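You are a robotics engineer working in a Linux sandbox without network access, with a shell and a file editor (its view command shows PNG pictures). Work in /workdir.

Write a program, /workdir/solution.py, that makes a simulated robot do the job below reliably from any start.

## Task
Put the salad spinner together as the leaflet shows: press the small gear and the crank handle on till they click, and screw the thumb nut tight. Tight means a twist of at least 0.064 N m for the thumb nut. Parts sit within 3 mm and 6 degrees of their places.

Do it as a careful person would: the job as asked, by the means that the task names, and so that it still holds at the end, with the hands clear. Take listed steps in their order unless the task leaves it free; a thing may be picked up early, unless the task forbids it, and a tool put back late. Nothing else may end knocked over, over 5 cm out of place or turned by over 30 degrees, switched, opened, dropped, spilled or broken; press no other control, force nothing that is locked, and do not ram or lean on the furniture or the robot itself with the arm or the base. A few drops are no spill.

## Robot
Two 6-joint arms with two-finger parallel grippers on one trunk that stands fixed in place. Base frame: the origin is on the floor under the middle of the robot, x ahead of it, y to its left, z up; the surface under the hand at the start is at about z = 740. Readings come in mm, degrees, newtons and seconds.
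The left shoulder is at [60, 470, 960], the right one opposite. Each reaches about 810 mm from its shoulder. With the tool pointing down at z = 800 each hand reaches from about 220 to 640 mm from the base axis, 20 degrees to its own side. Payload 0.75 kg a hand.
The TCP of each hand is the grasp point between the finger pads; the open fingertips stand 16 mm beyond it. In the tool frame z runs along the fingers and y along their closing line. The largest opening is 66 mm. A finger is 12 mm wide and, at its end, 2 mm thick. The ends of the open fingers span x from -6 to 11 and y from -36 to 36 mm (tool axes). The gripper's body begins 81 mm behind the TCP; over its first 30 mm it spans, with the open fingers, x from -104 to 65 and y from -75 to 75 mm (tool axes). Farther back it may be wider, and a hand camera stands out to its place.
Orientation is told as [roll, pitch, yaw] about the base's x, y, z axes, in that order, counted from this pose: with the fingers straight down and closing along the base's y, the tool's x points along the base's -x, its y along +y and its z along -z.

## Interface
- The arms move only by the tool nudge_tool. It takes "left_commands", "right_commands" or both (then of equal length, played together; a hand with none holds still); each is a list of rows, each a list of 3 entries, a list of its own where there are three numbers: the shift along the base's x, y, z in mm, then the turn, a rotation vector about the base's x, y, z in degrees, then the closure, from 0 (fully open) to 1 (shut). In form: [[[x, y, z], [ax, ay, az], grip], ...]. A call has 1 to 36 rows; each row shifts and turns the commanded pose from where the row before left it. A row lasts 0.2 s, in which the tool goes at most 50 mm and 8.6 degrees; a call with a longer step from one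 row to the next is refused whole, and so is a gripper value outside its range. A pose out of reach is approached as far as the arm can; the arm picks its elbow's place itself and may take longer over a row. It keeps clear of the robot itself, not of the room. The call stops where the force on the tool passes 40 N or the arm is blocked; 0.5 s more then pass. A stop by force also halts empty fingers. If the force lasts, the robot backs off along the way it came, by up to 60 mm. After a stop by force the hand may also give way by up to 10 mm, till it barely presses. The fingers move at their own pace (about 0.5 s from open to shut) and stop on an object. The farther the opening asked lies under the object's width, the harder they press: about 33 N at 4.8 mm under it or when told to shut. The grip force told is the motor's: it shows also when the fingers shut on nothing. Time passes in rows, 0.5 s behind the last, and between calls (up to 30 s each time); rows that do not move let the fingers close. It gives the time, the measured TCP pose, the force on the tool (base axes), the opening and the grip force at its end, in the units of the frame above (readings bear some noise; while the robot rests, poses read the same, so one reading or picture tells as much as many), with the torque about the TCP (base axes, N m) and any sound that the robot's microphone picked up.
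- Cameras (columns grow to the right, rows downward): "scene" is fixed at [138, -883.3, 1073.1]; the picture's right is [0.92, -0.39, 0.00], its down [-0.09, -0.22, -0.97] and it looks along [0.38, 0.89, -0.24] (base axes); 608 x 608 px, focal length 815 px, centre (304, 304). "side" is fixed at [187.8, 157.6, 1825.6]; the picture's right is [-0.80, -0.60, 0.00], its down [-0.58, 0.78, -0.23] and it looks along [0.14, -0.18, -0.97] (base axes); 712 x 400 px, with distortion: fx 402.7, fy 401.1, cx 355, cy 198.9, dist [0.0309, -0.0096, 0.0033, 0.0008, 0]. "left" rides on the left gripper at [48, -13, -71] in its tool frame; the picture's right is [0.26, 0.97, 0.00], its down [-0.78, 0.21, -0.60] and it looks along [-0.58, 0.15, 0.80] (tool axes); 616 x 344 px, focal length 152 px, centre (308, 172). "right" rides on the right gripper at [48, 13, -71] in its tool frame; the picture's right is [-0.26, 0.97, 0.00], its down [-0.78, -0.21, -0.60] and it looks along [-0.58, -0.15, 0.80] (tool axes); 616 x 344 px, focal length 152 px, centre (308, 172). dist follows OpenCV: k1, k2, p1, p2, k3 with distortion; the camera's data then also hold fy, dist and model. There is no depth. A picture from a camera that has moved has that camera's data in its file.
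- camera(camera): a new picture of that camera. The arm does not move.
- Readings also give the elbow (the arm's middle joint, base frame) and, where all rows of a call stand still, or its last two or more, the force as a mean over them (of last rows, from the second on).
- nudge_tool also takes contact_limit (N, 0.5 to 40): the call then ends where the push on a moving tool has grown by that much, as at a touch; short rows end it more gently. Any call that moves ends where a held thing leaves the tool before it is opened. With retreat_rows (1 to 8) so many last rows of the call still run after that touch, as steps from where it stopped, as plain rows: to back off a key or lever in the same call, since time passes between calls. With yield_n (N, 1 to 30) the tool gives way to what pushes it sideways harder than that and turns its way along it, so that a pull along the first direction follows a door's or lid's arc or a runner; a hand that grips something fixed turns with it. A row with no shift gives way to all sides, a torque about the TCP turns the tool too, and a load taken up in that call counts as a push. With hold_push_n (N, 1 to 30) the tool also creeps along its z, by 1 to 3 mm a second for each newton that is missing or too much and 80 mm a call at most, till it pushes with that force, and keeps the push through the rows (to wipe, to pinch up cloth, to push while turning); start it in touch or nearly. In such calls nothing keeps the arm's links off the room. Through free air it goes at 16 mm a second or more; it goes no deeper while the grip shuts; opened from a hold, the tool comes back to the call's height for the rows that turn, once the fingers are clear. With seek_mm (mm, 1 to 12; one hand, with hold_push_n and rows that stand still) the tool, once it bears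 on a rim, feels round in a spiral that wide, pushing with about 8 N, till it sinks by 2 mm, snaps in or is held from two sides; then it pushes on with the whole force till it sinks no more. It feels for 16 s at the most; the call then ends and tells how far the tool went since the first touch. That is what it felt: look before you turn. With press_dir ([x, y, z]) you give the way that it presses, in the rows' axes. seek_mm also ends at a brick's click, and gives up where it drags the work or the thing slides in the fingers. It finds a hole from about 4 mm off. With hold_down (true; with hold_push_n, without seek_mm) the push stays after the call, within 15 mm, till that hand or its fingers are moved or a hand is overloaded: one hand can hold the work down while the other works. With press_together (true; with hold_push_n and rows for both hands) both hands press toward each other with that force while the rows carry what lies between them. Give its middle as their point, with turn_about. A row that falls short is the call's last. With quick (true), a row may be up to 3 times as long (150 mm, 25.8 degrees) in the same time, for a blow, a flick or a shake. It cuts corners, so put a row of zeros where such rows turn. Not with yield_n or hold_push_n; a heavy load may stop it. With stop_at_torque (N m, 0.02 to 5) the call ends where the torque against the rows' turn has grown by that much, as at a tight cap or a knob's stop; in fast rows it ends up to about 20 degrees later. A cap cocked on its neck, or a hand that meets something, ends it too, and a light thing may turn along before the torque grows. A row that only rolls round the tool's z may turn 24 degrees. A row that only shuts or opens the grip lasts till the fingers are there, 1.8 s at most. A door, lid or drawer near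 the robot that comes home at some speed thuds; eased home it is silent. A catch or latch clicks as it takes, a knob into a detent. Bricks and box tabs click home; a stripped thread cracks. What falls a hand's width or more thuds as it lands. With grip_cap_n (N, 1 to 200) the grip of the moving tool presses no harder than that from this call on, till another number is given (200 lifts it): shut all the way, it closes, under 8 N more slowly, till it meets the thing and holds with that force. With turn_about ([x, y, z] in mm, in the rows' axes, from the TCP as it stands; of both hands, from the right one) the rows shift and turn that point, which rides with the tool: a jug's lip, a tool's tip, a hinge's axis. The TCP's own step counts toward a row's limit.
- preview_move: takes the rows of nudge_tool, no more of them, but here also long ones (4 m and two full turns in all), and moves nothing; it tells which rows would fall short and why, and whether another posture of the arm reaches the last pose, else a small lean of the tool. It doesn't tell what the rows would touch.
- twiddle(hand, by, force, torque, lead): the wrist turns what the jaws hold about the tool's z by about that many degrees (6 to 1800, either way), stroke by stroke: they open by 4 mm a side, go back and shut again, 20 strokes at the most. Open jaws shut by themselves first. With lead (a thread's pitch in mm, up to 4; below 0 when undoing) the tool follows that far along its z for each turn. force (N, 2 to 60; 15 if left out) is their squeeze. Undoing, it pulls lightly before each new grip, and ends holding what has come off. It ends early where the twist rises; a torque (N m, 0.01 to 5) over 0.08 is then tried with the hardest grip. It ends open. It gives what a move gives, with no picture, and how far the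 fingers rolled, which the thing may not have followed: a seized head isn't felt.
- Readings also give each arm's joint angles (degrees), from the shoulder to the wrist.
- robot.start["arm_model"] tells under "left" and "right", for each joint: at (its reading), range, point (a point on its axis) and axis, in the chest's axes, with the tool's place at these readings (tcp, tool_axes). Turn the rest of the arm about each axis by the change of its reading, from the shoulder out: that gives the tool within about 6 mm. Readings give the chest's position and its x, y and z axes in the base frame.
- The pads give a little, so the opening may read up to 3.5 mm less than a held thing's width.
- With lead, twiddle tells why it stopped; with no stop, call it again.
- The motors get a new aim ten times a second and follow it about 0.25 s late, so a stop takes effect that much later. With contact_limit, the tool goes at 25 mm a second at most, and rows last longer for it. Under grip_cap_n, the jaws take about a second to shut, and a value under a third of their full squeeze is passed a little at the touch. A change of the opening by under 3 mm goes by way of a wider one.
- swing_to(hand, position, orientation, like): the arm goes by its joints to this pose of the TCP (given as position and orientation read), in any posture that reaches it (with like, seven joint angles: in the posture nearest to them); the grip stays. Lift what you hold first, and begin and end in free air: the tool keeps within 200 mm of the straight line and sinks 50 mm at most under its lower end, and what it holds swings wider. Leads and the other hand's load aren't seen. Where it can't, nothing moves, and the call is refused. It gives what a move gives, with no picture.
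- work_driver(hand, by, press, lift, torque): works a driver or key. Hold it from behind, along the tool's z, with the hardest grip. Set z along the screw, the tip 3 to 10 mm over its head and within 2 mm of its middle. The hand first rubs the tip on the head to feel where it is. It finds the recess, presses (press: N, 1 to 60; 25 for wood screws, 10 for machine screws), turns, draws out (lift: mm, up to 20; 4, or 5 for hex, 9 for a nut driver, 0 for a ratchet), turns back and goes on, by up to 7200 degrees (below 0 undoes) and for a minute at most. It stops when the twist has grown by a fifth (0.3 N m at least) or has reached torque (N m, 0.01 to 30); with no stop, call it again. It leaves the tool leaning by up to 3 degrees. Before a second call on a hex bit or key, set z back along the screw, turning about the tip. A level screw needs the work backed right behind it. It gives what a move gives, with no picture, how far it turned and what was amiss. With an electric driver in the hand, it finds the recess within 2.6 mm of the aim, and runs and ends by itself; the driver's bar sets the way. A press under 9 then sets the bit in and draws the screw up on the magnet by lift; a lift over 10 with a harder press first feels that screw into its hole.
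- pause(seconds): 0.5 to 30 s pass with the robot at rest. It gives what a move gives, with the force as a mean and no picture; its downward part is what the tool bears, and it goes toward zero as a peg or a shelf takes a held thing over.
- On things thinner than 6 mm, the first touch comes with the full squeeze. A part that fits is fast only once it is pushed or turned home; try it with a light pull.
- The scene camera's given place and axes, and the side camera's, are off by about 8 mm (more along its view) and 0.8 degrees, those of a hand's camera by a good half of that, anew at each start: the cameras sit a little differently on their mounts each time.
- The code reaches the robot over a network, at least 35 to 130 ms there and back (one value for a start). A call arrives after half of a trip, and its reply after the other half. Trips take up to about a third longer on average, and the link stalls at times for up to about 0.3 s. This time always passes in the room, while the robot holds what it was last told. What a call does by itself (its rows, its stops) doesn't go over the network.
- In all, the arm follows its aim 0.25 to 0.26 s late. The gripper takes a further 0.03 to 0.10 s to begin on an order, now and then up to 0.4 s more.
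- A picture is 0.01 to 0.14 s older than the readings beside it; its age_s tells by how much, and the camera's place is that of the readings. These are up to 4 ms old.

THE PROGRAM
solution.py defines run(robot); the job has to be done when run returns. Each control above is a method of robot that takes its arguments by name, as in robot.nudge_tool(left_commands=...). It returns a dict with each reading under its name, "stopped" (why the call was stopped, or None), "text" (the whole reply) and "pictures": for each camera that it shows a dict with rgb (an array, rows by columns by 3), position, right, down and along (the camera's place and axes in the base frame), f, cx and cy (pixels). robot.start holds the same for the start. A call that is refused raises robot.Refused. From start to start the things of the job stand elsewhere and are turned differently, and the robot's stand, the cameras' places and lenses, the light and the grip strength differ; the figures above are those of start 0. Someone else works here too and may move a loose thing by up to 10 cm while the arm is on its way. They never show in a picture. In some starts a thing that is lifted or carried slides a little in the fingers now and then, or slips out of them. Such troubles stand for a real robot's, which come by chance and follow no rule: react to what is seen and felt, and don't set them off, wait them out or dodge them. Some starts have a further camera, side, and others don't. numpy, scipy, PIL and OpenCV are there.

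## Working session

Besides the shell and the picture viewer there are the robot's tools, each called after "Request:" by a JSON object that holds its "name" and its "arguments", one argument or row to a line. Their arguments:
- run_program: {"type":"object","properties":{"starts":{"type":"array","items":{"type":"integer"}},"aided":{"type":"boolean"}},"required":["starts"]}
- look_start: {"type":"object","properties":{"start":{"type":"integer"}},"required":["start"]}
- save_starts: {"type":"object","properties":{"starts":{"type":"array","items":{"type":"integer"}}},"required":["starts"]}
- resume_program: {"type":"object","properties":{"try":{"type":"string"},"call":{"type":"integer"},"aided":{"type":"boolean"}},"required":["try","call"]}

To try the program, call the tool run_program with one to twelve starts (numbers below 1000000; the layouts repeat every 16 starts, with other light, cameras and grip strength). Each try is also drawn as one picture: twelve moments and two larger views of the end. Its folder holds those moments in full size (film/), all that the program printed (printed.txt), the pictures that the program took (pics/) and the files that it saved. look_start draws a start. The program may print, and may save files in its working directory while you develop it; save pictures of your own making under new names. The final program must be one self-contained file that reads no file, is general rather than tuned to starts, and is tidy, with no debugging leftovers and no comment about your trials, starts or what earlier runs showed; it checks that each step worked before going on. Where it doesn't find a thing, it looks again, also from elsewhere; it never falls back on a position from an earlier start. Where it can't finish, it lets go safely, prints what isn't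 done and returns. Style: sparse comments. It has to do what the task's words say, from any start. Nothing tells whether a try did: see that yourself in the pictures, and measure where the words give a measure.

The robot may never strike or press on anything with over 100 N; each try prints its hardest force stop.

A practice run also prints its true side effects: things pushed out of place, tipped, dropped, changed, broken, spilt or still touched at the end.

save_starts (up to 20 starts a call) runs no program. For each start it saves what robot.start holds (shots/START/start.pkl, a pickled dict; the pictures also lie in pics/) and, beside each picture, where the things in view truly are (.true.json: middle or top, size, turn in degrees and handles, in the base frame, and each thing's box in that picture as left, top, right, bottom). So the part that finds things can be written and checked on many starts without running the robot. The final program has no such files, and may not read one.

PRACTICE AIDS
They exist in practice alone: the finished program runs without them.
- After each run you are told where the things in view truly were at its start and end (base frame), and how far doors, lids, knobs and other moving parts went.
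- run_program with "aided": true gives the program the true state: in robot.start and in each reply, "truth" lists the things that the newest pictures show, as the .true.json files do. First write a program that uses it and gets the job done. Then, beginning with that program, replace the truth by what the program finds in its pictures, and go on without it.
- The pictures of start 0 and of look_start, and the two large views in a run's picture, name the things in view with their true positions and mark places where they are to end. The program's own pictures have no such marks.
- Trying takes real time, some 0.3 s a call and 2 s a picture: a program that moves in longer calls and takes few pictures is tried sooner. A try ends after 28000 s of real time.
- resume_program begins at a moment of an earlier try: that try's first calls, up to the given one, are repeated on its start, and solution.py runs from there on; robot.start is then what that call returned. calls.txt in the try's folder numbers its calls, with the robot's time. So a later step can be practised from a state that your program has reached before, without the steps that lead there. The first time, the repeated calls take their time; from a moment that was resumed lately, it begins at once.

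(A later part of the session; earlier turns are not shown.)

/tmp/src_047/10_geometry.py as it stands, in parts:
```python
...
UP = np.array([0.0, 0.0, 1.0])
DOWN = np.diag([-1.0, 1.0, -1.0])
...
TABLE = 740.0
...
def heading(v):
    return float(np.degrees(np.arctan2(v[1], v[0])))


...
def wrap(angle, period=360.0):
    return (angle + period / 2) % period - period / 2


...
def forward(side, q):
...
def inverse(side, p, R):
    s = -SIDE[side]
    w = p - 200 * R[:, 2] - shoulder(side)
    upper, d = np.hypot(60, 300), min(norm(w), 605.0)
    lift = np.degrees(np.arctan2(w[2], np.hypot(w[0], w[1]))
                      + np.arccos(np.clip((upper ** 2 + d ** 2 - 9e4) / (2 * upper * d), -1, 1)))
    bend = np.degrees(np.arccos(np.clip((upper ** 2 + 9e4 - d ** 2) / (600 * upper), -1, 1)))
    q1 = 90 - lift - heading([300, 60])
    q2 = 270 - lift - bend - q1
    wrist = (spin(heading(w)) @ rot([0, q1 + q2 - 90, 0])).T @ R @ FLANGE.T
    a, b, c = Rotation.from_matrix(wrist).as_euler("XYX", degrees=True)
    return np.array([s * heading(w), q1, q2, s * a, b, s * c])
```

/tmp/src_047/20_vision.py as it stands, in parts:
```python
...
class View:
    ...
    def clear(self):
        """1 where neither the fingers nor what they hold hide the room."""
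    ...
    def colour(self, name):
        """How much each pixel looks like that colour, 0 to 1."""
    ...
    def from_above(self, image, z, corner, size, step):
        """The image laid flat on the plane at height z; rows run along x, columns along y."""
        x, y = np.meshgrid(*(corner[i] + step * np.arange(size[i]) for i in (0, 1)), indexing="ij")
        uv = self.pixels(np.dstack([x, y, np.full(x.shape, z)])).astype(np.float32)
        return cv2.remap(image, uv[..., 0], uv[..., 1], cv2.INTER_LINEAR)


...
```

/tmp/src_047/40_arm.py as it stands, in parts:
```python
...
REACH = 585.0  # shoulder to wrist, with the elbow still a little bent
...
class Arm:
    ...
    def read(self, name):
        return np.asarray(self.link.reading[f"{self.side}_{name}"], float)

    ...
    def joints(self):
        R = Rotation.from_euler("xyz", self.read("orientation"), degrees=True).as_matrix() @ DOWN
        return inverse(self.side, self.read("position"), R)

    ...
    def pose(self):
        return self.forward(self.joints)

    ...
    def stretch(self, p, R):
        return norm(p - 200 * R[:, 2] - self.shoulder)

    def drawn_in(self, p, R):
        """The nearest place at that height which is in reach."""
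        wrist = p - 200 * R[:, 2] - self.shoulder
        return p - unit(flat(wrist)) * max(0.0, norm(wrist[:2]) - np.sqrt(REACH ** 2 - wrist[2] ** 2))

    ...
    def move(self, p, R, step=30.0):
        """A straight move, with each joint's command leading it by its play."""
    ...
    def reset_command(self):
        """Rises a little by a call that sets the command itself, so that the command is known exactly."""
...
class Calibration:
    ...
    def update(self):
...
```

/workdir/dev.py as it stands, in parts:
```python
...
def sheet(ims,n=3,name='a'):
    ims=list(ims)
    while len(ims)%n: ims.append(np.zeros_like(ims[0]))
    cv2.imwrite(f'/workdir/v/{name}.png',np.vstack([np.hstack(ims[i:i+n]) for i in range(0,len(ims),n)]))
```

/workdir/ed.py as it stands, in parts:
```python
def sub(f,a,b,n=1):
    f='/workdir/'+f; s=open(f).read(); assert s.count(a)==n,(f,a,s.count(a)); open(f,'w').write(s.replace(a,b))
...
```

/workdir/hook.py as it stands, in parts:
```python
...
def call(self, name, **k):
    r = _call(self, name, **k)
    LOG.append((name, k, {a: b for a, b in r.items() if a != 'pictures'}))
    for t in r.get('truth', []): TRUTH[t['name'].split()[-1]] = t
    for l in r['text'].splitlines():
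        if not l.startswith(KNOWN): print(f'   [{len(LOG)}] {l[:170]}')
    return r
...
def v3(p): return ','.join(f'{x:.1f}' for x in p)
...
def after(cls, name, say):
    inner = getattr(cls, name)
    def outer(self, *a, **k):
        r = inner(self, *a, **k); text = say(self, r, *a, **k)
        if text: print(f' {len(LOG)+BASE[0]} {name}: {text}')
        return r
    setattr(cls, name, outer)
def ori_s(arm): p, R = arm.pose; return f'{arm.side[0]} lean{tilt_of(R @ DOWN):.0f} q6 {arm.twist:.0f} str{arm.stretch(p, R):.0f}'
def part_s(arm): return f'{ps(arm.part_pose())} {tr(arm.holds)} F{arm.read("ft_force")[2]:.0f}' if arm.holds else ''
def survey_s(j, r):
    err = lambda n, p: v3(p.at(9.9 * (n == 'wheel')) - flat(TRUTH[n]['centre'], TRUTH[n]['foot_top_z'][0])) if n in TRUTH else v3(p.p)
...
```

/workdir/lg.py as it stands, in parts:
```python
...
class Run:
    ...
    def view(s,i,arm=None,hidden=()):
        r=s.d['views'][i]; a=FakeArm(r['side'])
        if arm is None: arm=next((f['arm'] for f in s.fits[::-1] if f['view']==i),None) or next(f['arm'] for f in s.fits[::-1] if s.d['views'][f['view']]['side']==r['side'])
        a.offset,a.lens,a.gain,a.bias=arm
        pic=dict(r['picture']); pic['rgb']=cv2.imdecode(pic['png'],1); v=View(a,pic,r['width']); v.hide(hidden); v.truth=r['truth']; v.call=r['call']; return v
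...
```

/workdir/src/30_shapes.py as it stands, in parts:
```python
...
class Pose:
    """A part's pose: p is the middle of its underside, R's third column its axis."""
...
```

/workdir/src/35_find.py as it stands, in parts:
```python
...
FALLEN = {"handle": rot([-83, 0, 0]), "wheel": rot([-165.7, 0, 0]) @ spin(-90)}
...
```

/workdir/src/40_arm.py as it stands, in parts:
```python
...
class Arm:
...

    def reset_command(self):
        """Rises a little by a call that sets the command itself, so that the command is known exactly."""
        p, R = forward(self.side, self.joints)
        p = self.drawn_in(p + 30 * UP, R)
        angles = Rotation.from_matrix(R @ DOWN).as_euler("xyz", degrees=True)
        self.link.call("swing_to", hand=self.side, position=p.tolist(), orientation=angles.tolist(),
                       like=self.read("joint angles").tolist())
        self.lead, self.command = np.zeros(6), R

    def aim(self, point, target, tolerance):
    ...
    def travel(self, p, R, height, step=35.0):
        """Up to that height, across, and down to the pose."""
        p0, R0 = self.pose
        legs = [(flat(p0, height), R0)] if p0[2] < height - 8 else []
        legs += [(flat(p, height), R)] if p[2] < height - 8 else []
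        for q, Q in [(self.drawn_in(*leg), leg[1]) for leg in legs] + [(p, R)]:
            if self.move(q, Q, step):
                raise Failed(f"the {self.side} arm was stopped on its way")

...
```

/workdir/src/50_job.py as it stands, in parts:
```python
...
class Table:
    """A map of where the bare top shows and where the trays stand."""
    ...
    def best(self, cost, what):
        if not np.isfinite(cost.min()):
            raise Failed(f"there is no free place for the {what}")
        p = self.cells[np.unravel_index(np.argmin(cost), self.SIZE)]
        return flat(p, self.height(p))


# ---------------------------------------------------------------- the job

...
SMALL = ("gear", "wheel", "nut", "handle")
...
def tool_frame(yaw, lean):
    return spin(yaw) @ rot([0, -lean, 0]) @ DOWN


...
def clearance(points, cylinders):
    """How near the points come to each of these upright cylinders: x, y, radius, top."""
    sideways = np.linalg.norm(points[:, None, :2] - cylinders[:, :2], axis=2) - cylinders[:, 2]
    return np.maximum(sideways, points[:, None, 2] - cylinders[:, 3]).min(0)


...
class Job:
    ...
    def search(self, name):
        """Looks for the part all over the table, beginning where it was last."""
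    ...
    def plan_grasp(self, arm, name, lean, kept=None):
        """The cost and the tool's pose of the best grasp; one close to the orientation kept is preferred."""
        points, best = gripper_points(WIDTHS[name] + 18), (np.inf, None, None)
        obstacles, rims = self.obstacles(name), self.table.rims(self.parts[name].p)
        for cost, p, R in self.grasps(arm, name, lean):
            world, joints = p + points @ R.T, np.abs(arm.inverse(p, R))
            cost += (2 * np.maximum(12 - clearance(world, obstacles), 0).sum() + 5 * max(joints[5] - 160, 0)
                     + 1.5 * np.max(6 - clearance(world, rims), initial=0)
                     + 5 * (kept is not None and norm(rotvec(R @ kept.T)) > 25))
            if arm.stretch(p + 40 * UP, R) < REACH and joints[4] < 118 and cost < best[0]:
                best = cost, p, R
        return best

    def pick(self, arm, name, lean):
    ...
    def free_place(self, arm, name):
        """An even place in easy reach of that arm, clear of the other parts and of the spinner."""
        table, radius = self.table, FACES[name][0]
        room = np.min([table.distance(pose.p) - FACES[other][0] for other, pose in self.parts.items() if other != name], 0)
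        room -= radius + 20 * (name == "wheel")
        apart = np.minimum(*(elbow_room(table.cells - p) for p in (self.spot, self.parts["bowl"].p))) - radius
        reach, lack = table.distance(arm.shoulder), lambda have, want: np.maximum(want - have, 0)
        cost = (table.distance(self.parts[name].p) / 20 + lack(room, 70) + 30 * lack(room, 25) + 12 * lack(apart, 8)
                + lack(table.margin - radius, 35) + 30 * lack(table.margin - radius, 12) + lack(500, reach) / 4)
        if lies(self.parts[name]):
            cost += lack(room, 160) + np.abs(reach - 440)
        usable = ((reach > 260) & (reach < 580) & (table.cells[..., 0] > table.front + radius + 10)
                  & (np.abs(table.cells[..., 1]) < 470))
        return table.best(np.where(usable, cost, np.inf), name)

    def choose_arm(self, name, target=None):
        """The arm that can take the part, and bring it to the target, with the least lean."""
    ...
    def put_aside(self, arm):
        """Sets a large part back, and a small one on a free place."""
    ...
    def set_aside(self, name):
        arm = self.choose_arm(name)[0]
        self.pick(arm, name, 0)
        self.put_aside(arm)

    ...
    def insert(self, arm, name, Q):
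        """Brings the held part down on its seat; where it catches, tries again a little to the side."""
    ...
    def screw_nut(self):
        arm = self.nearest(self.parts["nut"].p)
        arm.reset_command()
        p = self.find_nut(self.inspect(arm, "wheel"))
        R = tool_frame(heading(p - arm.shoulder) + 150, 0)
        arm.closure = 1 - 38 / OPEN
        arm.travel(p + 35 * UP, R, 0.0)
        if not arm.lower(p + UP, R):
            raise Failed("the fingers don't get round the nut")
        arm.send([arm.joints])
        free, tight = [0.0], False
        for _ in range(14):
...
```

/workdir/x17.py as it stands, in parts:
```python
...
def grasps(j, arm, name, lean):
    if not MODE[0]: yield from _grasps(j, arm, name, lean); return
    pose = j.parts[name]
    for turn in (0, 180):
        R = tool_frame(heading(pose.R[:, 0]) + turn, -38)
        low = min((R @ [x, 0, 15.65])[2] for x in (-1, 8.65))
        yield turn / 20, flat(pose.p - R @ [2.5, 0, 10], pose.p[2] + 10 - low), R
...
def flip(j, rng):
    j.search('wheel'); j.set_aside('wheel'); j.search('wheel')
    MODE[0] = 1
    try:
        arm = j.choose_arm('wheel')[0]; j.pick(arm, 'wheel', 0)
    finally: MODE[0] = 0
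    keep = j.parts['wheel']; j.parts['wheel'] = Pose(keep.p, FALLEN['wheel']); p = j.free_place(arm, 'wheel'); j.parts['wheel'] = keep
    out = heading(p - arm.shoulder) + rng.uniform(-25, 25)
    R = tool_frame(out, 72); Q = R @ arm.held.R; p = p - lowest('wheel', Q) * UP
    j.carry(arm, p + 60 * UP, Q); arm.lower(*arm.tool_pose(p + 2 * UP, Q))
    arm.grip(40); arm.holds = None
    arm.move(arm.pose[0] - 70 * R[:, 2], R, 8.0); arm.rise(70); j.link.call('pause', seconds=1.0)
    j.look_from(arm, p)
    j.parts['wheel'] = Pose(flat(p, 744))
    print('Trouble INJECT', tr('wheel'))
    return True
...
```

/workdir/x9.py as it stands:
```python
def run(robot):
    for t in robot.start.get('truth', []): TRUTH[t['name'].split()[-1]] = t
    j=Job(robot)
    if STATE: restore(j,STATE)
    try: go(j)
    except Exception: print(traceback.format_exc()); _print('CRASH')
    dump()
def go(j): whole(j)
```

View /workdir/v/a.png

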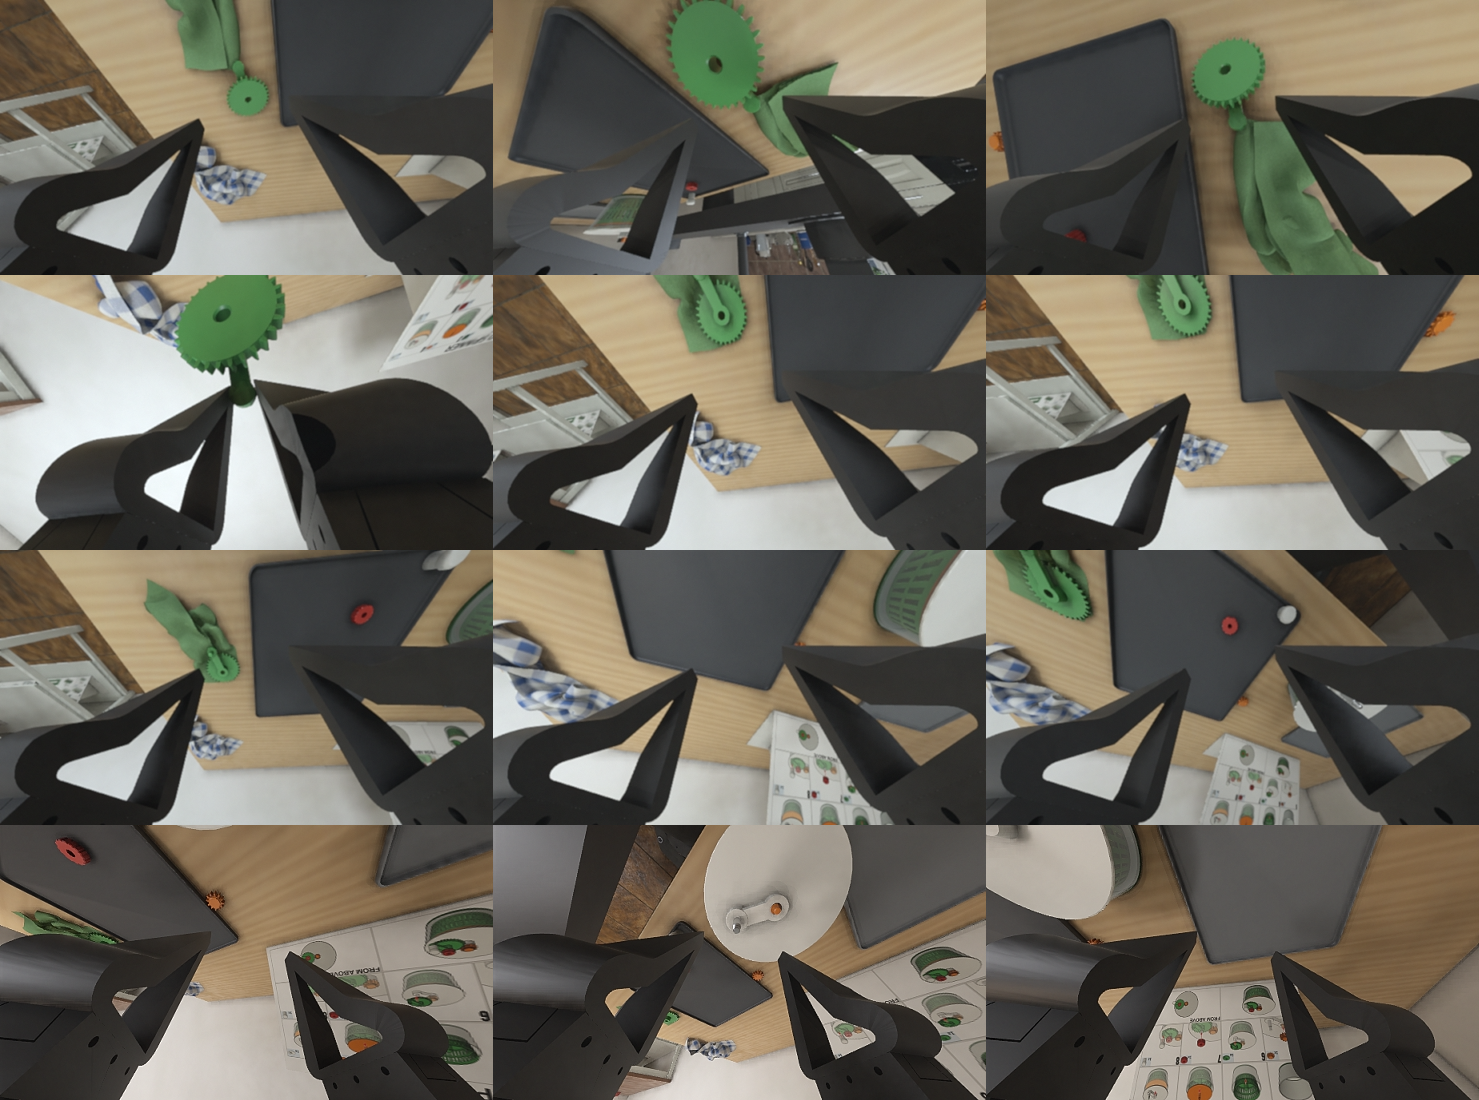

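```bash
cd /workdir; cat rp.py; ls runs | grep 046; ls shots | tr '\n' ' '; cat src/20_vision.py
```

```text
"""offline replay of the survey of a try that has only pictures"""
import glob,pickle,json,sys,os,cv2,numpy as np
exec(''.join(open(f).read() for f in sorted(glob.glob('/workdir/src/*.py'))))
from dev import draw,sheet
np.set_printoptions(precision=2,suppress=True,linewidth=200)
def picture(f):
    d=json.load(open(f[:-3]+'json')); d['rgb']=cv2.imread(f)[...,::-1].copy(); return d
class Replay:
    class Refused(Exception): pass
    def __init__(s,tag,start):
        s.dir=f'/workdir/runs/{tag}/pics/'; s.files=sorted(f for f in glob.glob(s.dir+'*.png') if not os.path.basename(f).startswith('000')); s.i=0
        s.start=dict(start); s.r=dict(start)
    def camera(s,camera):
        f=s.files[s.i]; assert camera in f,(camera,f); s.i+=1; return {'pictures':{camera:picture(f)},'text':''}
    def nudge_tool(s,**k): return {**s.r,'stopped':None}
def job_of(tag,start):
    rb=Replay(tag,start); j=Job(rb); Arm.travel=lambda *a,**k:None; j.survey(); j.rb=rb; return j
def view(j,n,side,width=66):
    return View(j.arms[side],picture(j.rb.dir+f'{n:03d}_{side}.png'),width)
def ps(p): return f'({p.p} y{heading(p.R[:, 0]):.0f} t{tilt_of(p.R):.1f} s{p.support:.2f}/{p.count})' if p else 'None'
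046_start100
046_start101
046_start102
046_start103
046_start104
046_start105
046_start106
046_start107
046_start108
046_start109
046_start110
046_start111
0 1 10 104 11 12 13 14 15 2 3 4 5 6 7 8 9 
# ---------------------------------------------------------------- pictures

def mount(side):
    """Nominal place and axes (rows: right, down, along) of a hand's camera in its tool frame."""
    s = -SIDE[side]
    along = unit([-0.5767, -0.1526 * s, 0.8025])
    right = unit([-0.256 * s, 0.9667, 0])
    right = unit(right - along * (along @ right))
    return np.array([48.05, 12.8 * s, -70.8]), np.array([right, np.cross(along, right), along])


def finger_edges(width):
    """Points and tangents on the outline of both fingers, in the tool frame."""
    points, tangents = [], []
    for s in (1, -1):
        for a, b, t in (((8.65, 2.0, 15.65), (15.55, 16.6, -18), np.linspace(0.08, 1, 24)),
                        ((-1.04, 0.14, 15.65), (8.65, 0.14, 15.65), np.linspace(0.2, 0.8, 6)),
                        ((-25.2, 6.8, -52), (-1.04, 0.11, 15.65), np.linspace(0, 0.95, 36))):
            a, b = (np.array([x, s * (width / 2 + y), z]) for x, y, z in (a, b))
            points.append(a + (b - a) * t[:, None])
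            tangents.append(np.tile(unit(b - a) * s, (len(t), 1)))
    return np.vstack(points), np.vstack(tangents)


FINGER_SLICES = [(15.65, -1.0, 8.7, 0.0, 2.0), (-18, -13.0, 15.6, 0.0, 16.6), (-35, -19.0, 24.0, 2.0, 26.0),
                 (-52, -25.2, 31.0, 5.0, 33.0), (-62, -27.0, 28.0, 5.0, 33.0)]


def finger_solids(width):
    for s in (1, -1):
        boxes = [[(x, s * (width / 2 + y), z) for x in (x0, x1) for y in (y0, y1)]
                 for z, x0, x1, y0, y1 in FINGER_SLICES]
        for a, b in zip(boxes, boxes[1:]):
            yield np.array(a + b)


class View:
    """One picture of a hand's camera, with the pose that the arm read for its tool."""

    def __init__(self, arm, picture, width):
        self.arm, self.width = arm, width
        self.rgb = np.asarray(picture["rgb"], np.float32)
        self.f, self.centre = picture["f"], np.array([picture["cx"], picture["cy"]]) - 0.5
        place, axes = mount(arm.side)
        u, _, v = np.linalg.svd(np.array([picture["right"], picture["down"], picture["along"]]).T @ axes)
        self.read = np.asarray(picture["position"], float) - u @ v @ place - arm.bias, u @ v
        self.hidden, self.maps = [], {}
        self.place()

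    def place(self):
        self.p, self.R = self.arm.forward(inverse(self.arm.side, *self.read))
        place, axes = self.arm.lens
        self.eye, self.axes = self.p + self.R @ place, axes @ self.R.T
        return self

    def hide(self, solids):
        self.hidden = list(solids)
        self.maps.pop("clear", None)

    def pixels(self, points):
        c = (np.asarray(points) - self.eye) @ self.axes.T
        return self.f * c[..., :2] / np.maximum(c[..., 2:], 4.0) + self.centre

    def on_plane(self, uv, z):
        uv = (np.asarray(uv, float) - self.centre) / self.f
        d = np.concatenate([uv, np.ones(uv.shape[:-1] + (1,))], -1) @ self.axes
        return self.eye + d * (z - self.eye[2]) / np.minimum(d[..., 2:], -1e-3)

    def clear(self):
        """1 where neither the fingers nor what they hold hide the room."""
        if "clear" not in self.maps:
            mask = np.ones(self.rgb.shape[:2], np.uint8)
            for solid in [self.p + s @ self.R.T for s in finger_solids(self.width)] + self.hidden:
                uv = self.pixels(solid).astype(np.float32)
                cv2.fillConvexPoly(mask, np.rint(cv2.convexHull(uv)).astype(np.int32), 0)
            mask[0] = mask[-50:] = mask[:, [0, -1]] = 0
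            self.maps["clear"] = cv2.erode(mask, np.ones((3, 3), np.uint8)).astype(np.float32)
        return self.maps["clear"]

    def colour(self, name):
        """How much each pixel looks like that colour, 0 to 1."""
        if name not in self.maps:
            r, g, b = np.moveaxis(gaussian_filter(self.rgb, (0.5, 0.5, 0)) * self.arm.gain + 5, 2, 0)
            rg, gb = np.log(r / g), np.log(g / b)
            self.maps[name] = {
                "green": lambda: ramp(-rg, 0.02, 0.22) * ramp(gb, 0.1, 0.26),
                "ring": lambda: ramp(-rg, -0.08, 0.1) * ramp(gb, 0.03, 0.1),
                "orange": lambda: ramp(rg, 0.28, 0.46) * ramp(gb / np.maximum(rg, 0.3), 0.45, 0.75),
                "red": lambda: ramp(rg - 1.3 * gb, 0.0, 0.35) * ramp(rg, 0.15, 0.4),
                "white": lambda: ramp(-np.hypot(rg - 0.03, gb - 0.07), -0.27, -0.12) * ramp(g, 70, 125),
                "wood": lambda: ramp(-np.hypot(rg - 0.22, (gb - 0.36) * 0.7), -0.17, -0.11) * ramp(g, 55, 75),
                "dark": lambda: -np.log(r + g + b + 60) * 1.5,
            }[name]().astype(np.float32)
        return self.maps[name]

    def sample(self, image, uv):
        return map_coordinates(image, [uv[..., 1], uv[..., 0]], order=1, mode="nearest")

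    def edges(self, uv, normals, colour, span):
        """Where the colour ends along each outward normal, and how sure that is."""
        s = np.arange(-span - 3, span + 3.01, 0.25)
        line = uv[:, None] + s[None, :, None] * normals[:, None]
        slopes = [gaussian_filter1d(self.sample(layer, line), 2.6, axis=1, order=1) * 4
                  for layer in np.moveaxis(self.rgb, 2, 0)]
        strength = np.sqrt(sum(g ** 2 for g in slopes))
        like = gaussian_filter1d(self.sample(self.colour(colour), line), 2, axis=1)
        gate = np.clip(np.roll(like, 7, 1) - np.roll(like, -7, 1), 0, 1)
        peak = (strength >= np.roll(strength, 1, 1)) & (strength > np.roll(strength, -1, 1))
        score = np.sqrt(np.minimum(strength, 60)) * gate * peak * (1 - 0.35 * (s / (span + 1)) ** 2)
        i, k = np.arange(len(uv)), np.argmax(score[:, 12:-12], 1) + 12
        a, b, c = strength[i, k - 1], strength[i, k], strength[i, k + 1]
        offset = s[k] + 0.25 * np.clip(0.5 * (a - c) / np.minimum(a - 2 * b + c, -1e-6), -1, 1)
        return uv + offset[:, None] * normals, ramp(score[i, k], 0.25, 1.8)

    def from_above(self, image, z, corner, size, step):
        """The image laid flat on the plane at height z; rows run along x, columns along y."""
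        x, y = np.meshgrid(*(corner[i] + step * np.arange(size[i]) for i in (0, 1)), indexing="ij")
        uv = self.pixels(np.dstack([x, y, np.full(x.shape, z)])).astype(np.float32)
        return cv2.remap(image, uv[..., 0], uv[..., 1], cv2.INTER_LINEAR)


def calibrate_lens(side, views):
    """The camera's true place on the gripper, from the outline of the open fingers against all that lay behind them."""
    place, axes = mount(side)
    view = copy(views[0])
    view.rgb = np.max([v.rgb for v in views], 0)
    light = view.rgb.sum(2)
    finger = ramp(-light / np.percentile(light, 70), -0.85, -0.42)
    view.maps = {"finger": finger}
    points, tangents = finger_edges(np.mean([v.width for v in views]))

    def pixels(points, x):
        c = (points - place - x[..., None, :3]) @ (rot(x[3:]) if x.ndim == 1 else np.eye(3)) @ axes.T
        return view.f * c[..., :2] / c[..., 2:] + view.centre

    def normals(x):
        t = pixels(points + 0.1 * tangents, x) - pixels(points, x)
        return np.c_[t[:, 1], -t[:, 0]] / np.linalg.norm(t, axis=1)[:, None]

    def refine(x):
        for span in (4, 3, 2):
            n = normals(x)
            edges, sure = view.edges(pixels(points, x), n, "finger", span)
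            x, _ = solve(lambda v: np.sum((pixels(points, v) - edges) * n, 1) * sure, x, span / 7,
                         lambda v: v * np.repeat([0.07, 1.2], 3))
        return x

    def contrast(x):
        uv, n = pixels(points, x), 1.5 * normals(x)
        return np.sum(view.sample(finger, uv - n) - view.sample(finger, uv + n)) - 2 * x[3:] @ x[3:]

    grid = np.mgrid[-16:16.1:1, -13:13.1:1, -19.5:19.6:1.5].reshape(3, -1).T
    uv = np.clip(np.rint(pixels(points, grid)).astype(int), 0, np.array(light.shape[::-1]) - 1)
    slope = sum(gaussian_filter(finger, 2, order=order)[uv[..., 1], uv[..., 0]] @ normals(np.zeros(6))[:, i]
                for i, order in enumerate([(0, 1), (1, 0)]))
    starts = []
    for _ in range(8):
        starts.append(grid[np.argmin(slope)])
        slope[np.linalg.norm(grid - starts[-1], axis=1) < 3] = 0
    x = max((refine(np.r_[start, 0, 0, 0]) for start in starts), key=contrast)
    return place + x[:3], axes @ rot(x[3:]).T


def white_balance(view):
    """Channel gains that give the table top its usual colour."""
    top = view.from_above(view.rgb * view.clear()[..., None], TABLE, (260, -550), (100, 275), 4.0).reshape(-1, 3) + 5
    ratios = np.log(top[:, :2] / top[:, 1:])
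    usual = middle = np.array([0.22, 0.35])
    for radius in (0.17, 0.1, 0.07):
        wood = (np.linalg.norm(ratios - middle, axis=1) < radius) & (top[:, 1] > 60)
        if wood.sum() < 200:
            return np.ones(3)
        middle = np.median(ratios[wood], 0)
    return np.exp([usual[0] - middle[0], 0, middle[1] - usual[1]]) * 130 / np.median(top[wood, 1])
```

```bash
cd /workdir; cat > t68.py <<'E'
from lg import *
import re
src=open('/workdir/src/50_job.py').read()
exec(src[:src.index('# ---------------------------------------------------------------- the job')])
ims=[]
for tag in sys.argv[1:]:
    r=Run(tag); st=pickle.loads(r.d['states']['0'])
    n=sum(v['call']<=st['call'] for v in r.d['views'])
    parts={}
    for k,(_,d) in st['job']['parts'].items():
        p=Pose([0,0,0]); p.__dict__.update(d); parts[k]=p
    views=[]
    for i in range(6):
        a=st['arms'][r.d['views'][i]['side']]
        views.append(r.view(i,(a['offset'],a['lens'],a['gain'],a['bias'])))
    t=Table(views,parts)
    wood = np.max([v.from_above(v.colour("wood") * v.clear(), TABLE, t.CORNER, t.SIZE, t.STEP) for v in views], 0)
    im=np.dstack([wood*255,t.tray*120,getattr(t,'clutter',0*wood)*255]).astype(np.uint8)
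    im=cv2.resize(im[::-1,::-1],None,fx=1.5,fy=1.5,interpolation=cv2.INTER_NEAREST)
    cv2.putText(im,tag,(3,12),0,.45,(0,255,255)); ims.append(im)
sheet(ims,3,'a')
E
python3 t68.py 051_start89 051_start90 051_start91 051_start93 $(ls runs | grep 045 | head -11)
```

```text
(no output)
```

View /workdir/v/a.png

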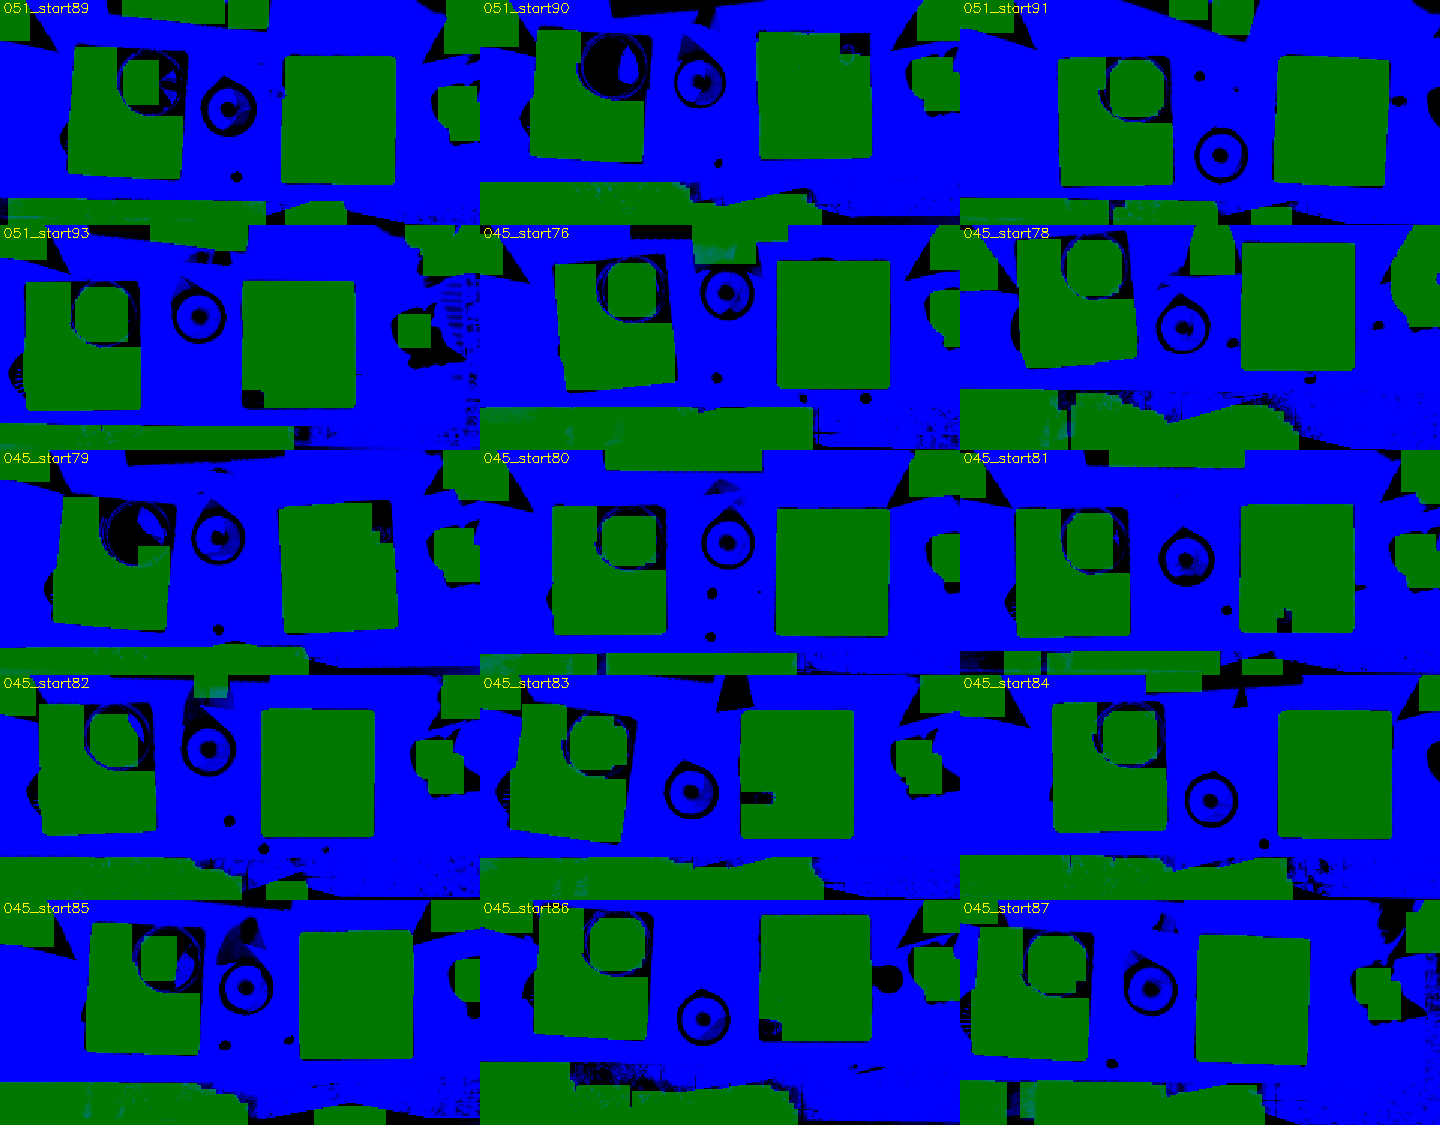

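```bash
cd /workdir; rm -rf /tmp/src_051; cp -r src /tmp/src_051; cat ed.py; cat > e8.py <<'E'
from ed import *
G='/workdir/src/10_geometry.py'
sub(G,'''    return np.array([s * heading(w), q1, q2, s * a, b, s * c])''','''    if abs(a) > 90:
        a, b, c = wrap(a + 180), -b, wrap(c + 180)
    return np.array([s * heading(w), q1, q2, s * a, b, s * c])''')
sub(A,'''    def reset_command(self):
        """Rises a little by a call that sets the command itself, so that the command is known exactly."""
        p, R = forward(self.side, self.joints)
        p = self.drawn_in(p + 30 * UP, R)
        angles = Rotation.from_matrix(R @ DOWN).as_euler("xyz", degrees=True)
        self.link.call("swing_to", hand=self.side, position=p.tolist(), orientation=angles.tolist(),
                       like=self.read("joint angles").tolist())
        self.lead, self.command = np.zeros(6), R
''','''    def swing_to(self, p, R):
        """Goes by the joints. This call sets the command itself, so that it is known exactly afterwards."""
        q = self.inverse(p, R)
        p, R = forward(self.side, q)
        angles = Rotation.from_matrix(R @ DOWN).as_euler("xyz", degrees=True)
        stopped = self.link.call("swing_to", hand=self.side, position=p.tolist(), orientation=angles.tolist(),
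                                 like=np.insert(q, 2, 0).tolist())["stopped"]
        self.lead, self.command = np.zeros(6), forward(self.side, self.joints)[1] if stopped else R
        return stopped
''')
sub(A,'''            if self.move(q, Q, step):
                raise''','''            bends = self.read("joint angles")[5], self.inverse(q, Q)[4]
            straightens = min(bends) < 8 and max(bends) > -8  # rows would flip a wrist that passes its straight position
            if self.swing_to(q, Q) if straightens else self.move(q, Q, step):
                raise''')
sub(J,'''        arm.reset_command()
''','''        p, R = arm.pose
        arm.swing_to(arm.drawn_in(p + 30 * UP, R), R)
''')
sub(J,'''            world, joints = p + points @ R.T, np.abs(arm.inverse(p, R))
            cost += (2 * np.maximum(12 - clearance(world, obstacles), 0).sum() + 5 * max(joints[5] - 160, 0)''','''            world, joints = p + points @ R.T, arm.inverse(p, R)
            cost += (2 * np.maximum(12 - clearance(world, obstacles), 0).sum() + 5 * max(abs(joints[5]) - 160, 0)''')
sub(J,'''            if arm.stretch(p + 40 * UP, R) < REACH and joints[4] < 118 and cost < best[0]:''','''            if arm.stretch(p + 40 * UP, R) < REACH and abs(joints[3]) < 80 and 10 < joints[4] < 118 and cost < best[0]:''')
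sub(J,'''            cost += lack(room, 160) + np.abs(reach - 440)''','''            cost += lack(room, 160) + 3 * lack(table.margin, 100) + np.abs(reach - 430)''')
E
python3 e8.py; grep -n "reset_command" -r src hook.py x9.py x11.py x17.py; cat t58.py
```

```text
def sub(f,a,b,n=1):
    f='/workdir/'+f; s=open(f).read(); assert s.count(a)==n,(f,a,s.count(a)); open(f,'w').write(s.replace(a,b))
J='src/50_job.py'; A='src/40_arm.py'; F='src/35_find.py'; S='src/30_shapes.py'; V='src/20_vision.py'
src/40_arm.py:160:    def reset_command(self):
src/50_job.py:675:        arm.reset_command()
import glob,pickle,base64,sys
from lg import Run
src=''.join(open(f).read() for f in sorted(glob.glob('/workdir/src/*.py')))+open('hook.py').read()
G={}; exec(src,G)
r=Run('045_start87')
class Rb:
    start=r.log[25][2]
j=G['Job'](Rb()); G['restore'](j,base64.b64encode(r.d['states']['0']))
import numpy as np
for f in r.fits:
    if f['name']=='nut' and f['by2'] in('detect','pick') and 22<r.d['views'][f['view']]['call']<85:
        p,R,s,c=f['result']; j.parts['nut']=G['Pose'](p,R); a=j.arms['right']
        pts=G['gripper_points'](G['WIDTHS']['nut']+18); ob,rims=j.obstacles('nut'),j.table.rims(p)
        out=[]
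        for cost,q,Q in j.grasps(a,'nut',0):
            w,jo=q+pts@Q.T,np.abs(a.inverse(q,Q))
            cost+=2*np.maximum(12-G['clearance'](w,ob),0).sum()+5*max(jo[5]-160,0)+1.5*np.max(6-G['clearance'](w,rims),initial=0)
            out.append((round(cost,1),round(G['tool_yaw'](Q))))
        print(r.d['views'][f['view']]['call'],p,round(s,2),sorted(out)[:4])Traceback (most recent call last):
  File "/workdir/e8.py", line 3, in <module>
    sub(G,'''    return np.array([s * heading(w), q1, q2, s * a, b, s * c])''','''    if abs(a) > 90:
    ~~~^^^^^^^^^^^^^^^^^^^^^^^^^^^^^^^^^^^^^^^^^^^^^^^^^^^^^^^^^^^^^^^^^^^^^^^^^^^^^^^^^^^^^^^^^^^^^^
            a, b, c = wrap(a + 180), -b, wrap(c + 180)
            ^^^^^^^^^^^^^^^^^^^^^^^^^^^^^^^^^^^^^^^^^^
        return np.array([s * heading(w), q1, q2, s * a, b, s * c])''')
        ^^^^^^^^^^^^^^^^^^^^^^^^^^^^^^^^^^^^^^^^^^^^^^^^^^^^^^^^^^^^^^
  File "/workdir/ed.py", line 2, in sub
    f='/workdir/'+f; s=open(f).read(); assert s.count(a)==n,(f,a,s.count(a)); open(f,'w').write(s.replace(a,b))
                       ~~~~^^^
FileNotFoundError: [Errno 2] No such file or directory: '/workdir//workdir/src/10_geometry.py'
```

```bash
cd /workdir; sed -i "s#G='/workdir/src/10_geometry.py'#G='src/10_geometry.py'#" e8.py; cat >> e8.py <<'E'
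sub(J,'''        if not options:
            self.search(name)
''','''        if not options:
            (self.set_aside if name in SMALL and target is not None else self.search)(name)
''')
E
python3 e8.py; grep -n "reset_command" -r src hook.py x9.py x11.py x17.py
python3 - <<'E'
import re
s=open('/workdir/x17.py').read()
s=s.replace("""    j.search('wheel'); j.set_aside('wheel'); j.search('wheel')
""","""    j.search('wheel'); arm = j.choose_arm('wheel')[0]; j.pick(arm, 'wheel', 0)
    keep = j.parts['wheel']; j.parts['wheel'] = Pose(keep.p, FALLEN['wheel']); p = j.free_place(arm, 'wheel'); j.parts['wheel'] = keep
    j.free_place = lambda *a: p
    try: j.put_aside(arm)
    finally: del j.free_place
    j.search('wheel')
""")
s=s.replace("rng.uniform(-25, 25)","rng.uniform(-20, 20)")
s=s.replace("""    for turn in (0, 180):
        R = tool_frame(heading(pose.R[:, 0]) + turn, -38)""","""    for turn in (0, 180):
        R = tool_frame(heading(pose.R[:, 0]) + turn, -36)""")
s+="after(Arm, 'swing_to', lambda arm, r, p, R: f'{r} {arm.read(\"joint angles\")} {v3(arm.pose[0] - p)}')\n"
open('/workdir/x17.py','w').write(s)
E
echo "after(Arm, 'swing_to', lambda arm, r, p, R: f'{r} {arm.read(\"joint angles\")} {v3(arm.pose[0] - p)}')" >> x11.py; python3 build.py x17.py
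```

```text
(no output)
```

Request:
{"name": "run_program", "arguments": {
  "starts": [89,91,93,90],
  "aided": true
}}

```text
start 89: the program ran to its end; ended at 332 s after 233 calls; force stops 0; side effects: none; picture: runs/052_start89/film.png
truly, at the start (base frame, mm): spinner bowl middle [465.0, 35.0, 783.0], turned -90.0 degrees; spinner basket middle [377.0, 353.0, 776.0], turned -93.0 degrees; drive disc middle [525.0, 240.0, 766.0], turned -93.0 degrees; spinner lid middle [516.0, -257.0, 771.0], turned 138.0 degrees; crank wheel middle [313.0, -335.0, 762.0], turned 134.0 degrees; small gear middle [505.0, -88.0, 747.0], turned -100.0 degrees; thumb nut middle [286.0, 12.0, 747.0], turned 60.0 degrees; crank handle middle [286.0, -138.0, 759.0], turned 164.0 degrees; black parts tray middle [440.0, -255.0, 746.0], turned -90.0 degrees; grey parts tray middle [450.0, 299.0, 746.0], turned -93.0 degrees
truly, at the end (base frame, mm): spinner bowl middle [357.0, 40.0, 783.0], turned -87.0 degrees; spinner basket middle [358.0, 39.0, 781.0], turned -132.0 degrees; drive disc middle [358.0, 39.0, 829.0], turned -82.0 degrees; spinner lid middle [358.0, 40.0, 847.0], turned -122.0 degrees; crank wheel middle [314.0, -335.0, 762.0], turned 134.0 degrees; small gear middle [505.0, -88.0, 747.0], turned -100.0 degrees; thumb nut middle [349.0, -212.0, 751.0], turned 35.0 degrees; crank handle middle [286.0, -138.0, 759.0], turned 164.0 degrees; grey parts tray middle [450.0, 299.0, 746.0], turned -93.0 degrees; black parts tray middle [441.0, -255.0, 746.0], turned -90.0 degrees; green napkin middle [447.0, -586.0, 758.0]; spinner leaflet middle [785.0, 137.0, 873.0], turned -96.0 degrees
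['Trouble: the wheel is nowhere to be seen.', 'Trouble: the wheel is nowhere to be seen.']

start 91: the program ran to its end; ended at 292 s after 233 calls; force stops 0; side effects: none; picture: runs/052_start91/film.png
truly, at the start (base frame, mm): spinner bowl middle [343.0, -57.0, 783.0], turned -102.0 degrees; spinner basket middle [352.0, 271.0, 776.0], turned -88.0 degrees; drive disc middle [509.0, 172.0, 766.0], turned -88.0 degrees; spinner lid middle [501.0, -305.0, 771.0], turned -93.0 degrees; crank wheel middle [324.0, -265.0, 762.0], turned -66.0 degrees; small gear middle [552.0, 4.0, 747.0], turned 43.0 degrees; thumb nut middle [491.0, -523.0, 747.0], turned 169.0 degrees; crank handle middle [523.0, -93.0, 755.0], turned -150.0 degrees; black parts tray middle [436.0, -347.0, 746.0], turned -93.0 degrees; grey parts tray middle [429.0, 224.0, 746.0], turned -88.0 degrees
truly, at the end (base frame, mm): spinner bowl middle [352.0, -19.0, 783.0], turned -102.0 degrees; spinner basket middle [352.0, -19.0, 781.0], turned -113.0 degrees; drive disc middle [352.0, -18.0, 829.0], turned -113.0 degrees; spinner lid middle [353.0, -18.0, 847.0], turned -123.0 degrees; crank wheel middle [480.0, -299.0, 763.0], turned -176.0 degrees; small gear middle [552.0, 4.0, 747.0], turned 43.0 degrees; thumb nut middle [491.0, -523.0, 747.0], turned 169.0 degrees; crank handle middle [523.0, -93.0, 755.0], turned -150.0 degrees; black parts tray middle [436.0, -347.0, 746.0], turned -93.0 degrees; grey parts tray middle [429.0, 224.0, 746.0], turned -88.0 degrees; green napkin middle [447.0, -686.0, 758.0]
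['Trouble: swing_to was refused: it found no way there; nothin', 'Trouble: the right arm was stopped on its way.']

start 93: the program ran to its end; ended at 355 s after 278 calls; force stops 0; side effects: sp wheel is still touched; picture: runs/052_start93/film.png
truly, at the start (base frame, mm): spinner bowl middle [514.0, 110.0, 783.0], turned 91.0 degrees; spinner basket middle [355.0, 461.0, 776.0], turned -89.0 degrees; drive disc middle [510.0, 360.0, 766.0], turned -89.0 degrees; spinner lid middle [502.0, -110.0, 771.0], turned -90.0 degrees; crank wheel middle [367.0, -272.0, 762.0], turned -96.0 degrees; small gear middle [300.0, -42.0, 751.0], turned -7.0 degrees; thumb nut middle [538.0, -237.0, 751.0], turned 136.0 degrees; crank handle middle [286.0, -175.0, 759.0], turned -105.0 degrees; black parts tray middle [440.0, -155.0, 746.0], turned -90.0 degrees; grey parts tray middle [431.0, 413.0, 746.0], turned -89.0 degrees
truly, at the end (base frame, mm): spinner bowl middle [350.0, 84.0, 783.0], turned 90.0 degrees; spinner basket middle [350.0, 84.0, 781.0], turned -139.0 degrees; drive disc middle [350.0, 85.0, 829.0], turned -130.0 degrees; spinner lid middle [350.0, 86.0, 847.0], turned -117.0 degrees; crank wheel middle [410.0, -209.0, 902.0], turned -143.0 degrees; small gear middle [305.0, -365.0, 747.0], turned -4.0 degrees; thumb nut middle [538.0, -237.0, 751.0], turned 136.0 degrees; crank handle middle [286.0, -175.0, 759.0], turned -105.0 degrees; black parts tray middle [440.0, -155.0, 746.0], turned -90.0 degrees; grey parts tray middle [431.0, 413.0, 746.0], turned -89.0 degrees; green napkin middle [448.0, -486.0, 758.0]; blue checked towel middle [727.0, -493.0, 756.0]
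['Trouble: swing_to was refused: it found no way there; nothin', 'Trouble: swing_to was refused: it found no way there; nothin']

start 90: the program ran to its end; ended at 367 s after 310 calls; force stops 0; side effects: sp wheel is still touched; picture: runs/052_start90/film.png
truly, at the start (base frame, mm): spinner bowl middle [533.0, 49.0, 783.0], turned -77.0 degrees; spinner basket middle [426.0, 393.0, 776.0], turned -94.0 degrees; drive disc middle [571.0, 277.0, 766.0], turned -94.0 degrees; spinner lid middle [552.0, -210.0, 771.0], turned -90.0 degrees; crank wheel middle [381.0, -310.0, 762.0], turned 57.0 degrees; small gear middle [589.0, -342.0, 751.0], turned 129.0 degrees; thumb nut middle [316.0, 2.0, 747.0], turned 106.0 degrees; crank handle middle [347.0, -154.0, 759.0], turned -48.0 degrees; black parts tray middle [490.0, -255.0, 746.0], turned -90.0 degrees; grey parts tray middle [497.0, 337.0, 746.0], turned -94.0 degrees
truly, at the end (base frame, mm): spinner bowl middle [379.0, 5.0, 783.0], turned -80.0 degrees; spinner basket middle [379.0, 6.0, 781.0], turned -135.0 degrees; drive disc middle [379.0, 7.0, 829.0], turned -133.0 degrees; spinner lid middle [380.0, 7.0, 847.0], turned -126.0 degrees; crank wheel middle [446.0, -314.0, 899.0], turned -160.0 degrees; small gear middle [589.0, -342.0, 751.0], turned 129.0 degrees; thumb nut middle [322.0, -455.0, 747.0], turned 49.0 degrees; crank handle middle [377.0, -198.0, 759.0], turned -15.0 degrees; black parts tray middle [490.0, -255.0, 746.0], turned -90.0 degrees; green napkin middle [498.0, -586.0, 758.0]; grey parts tray middle [497.0, 337.0, 746.0], turned -94.0 degrees; blue checked towel middle [777.0, -593.0, 756.0]
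['Trouble: the left arm was stopped on its way.', 'Trouble: swing_to was refused: it found no way there; nothin', 'Trouble: swing_to was refused: it found no way there; nothin']
```

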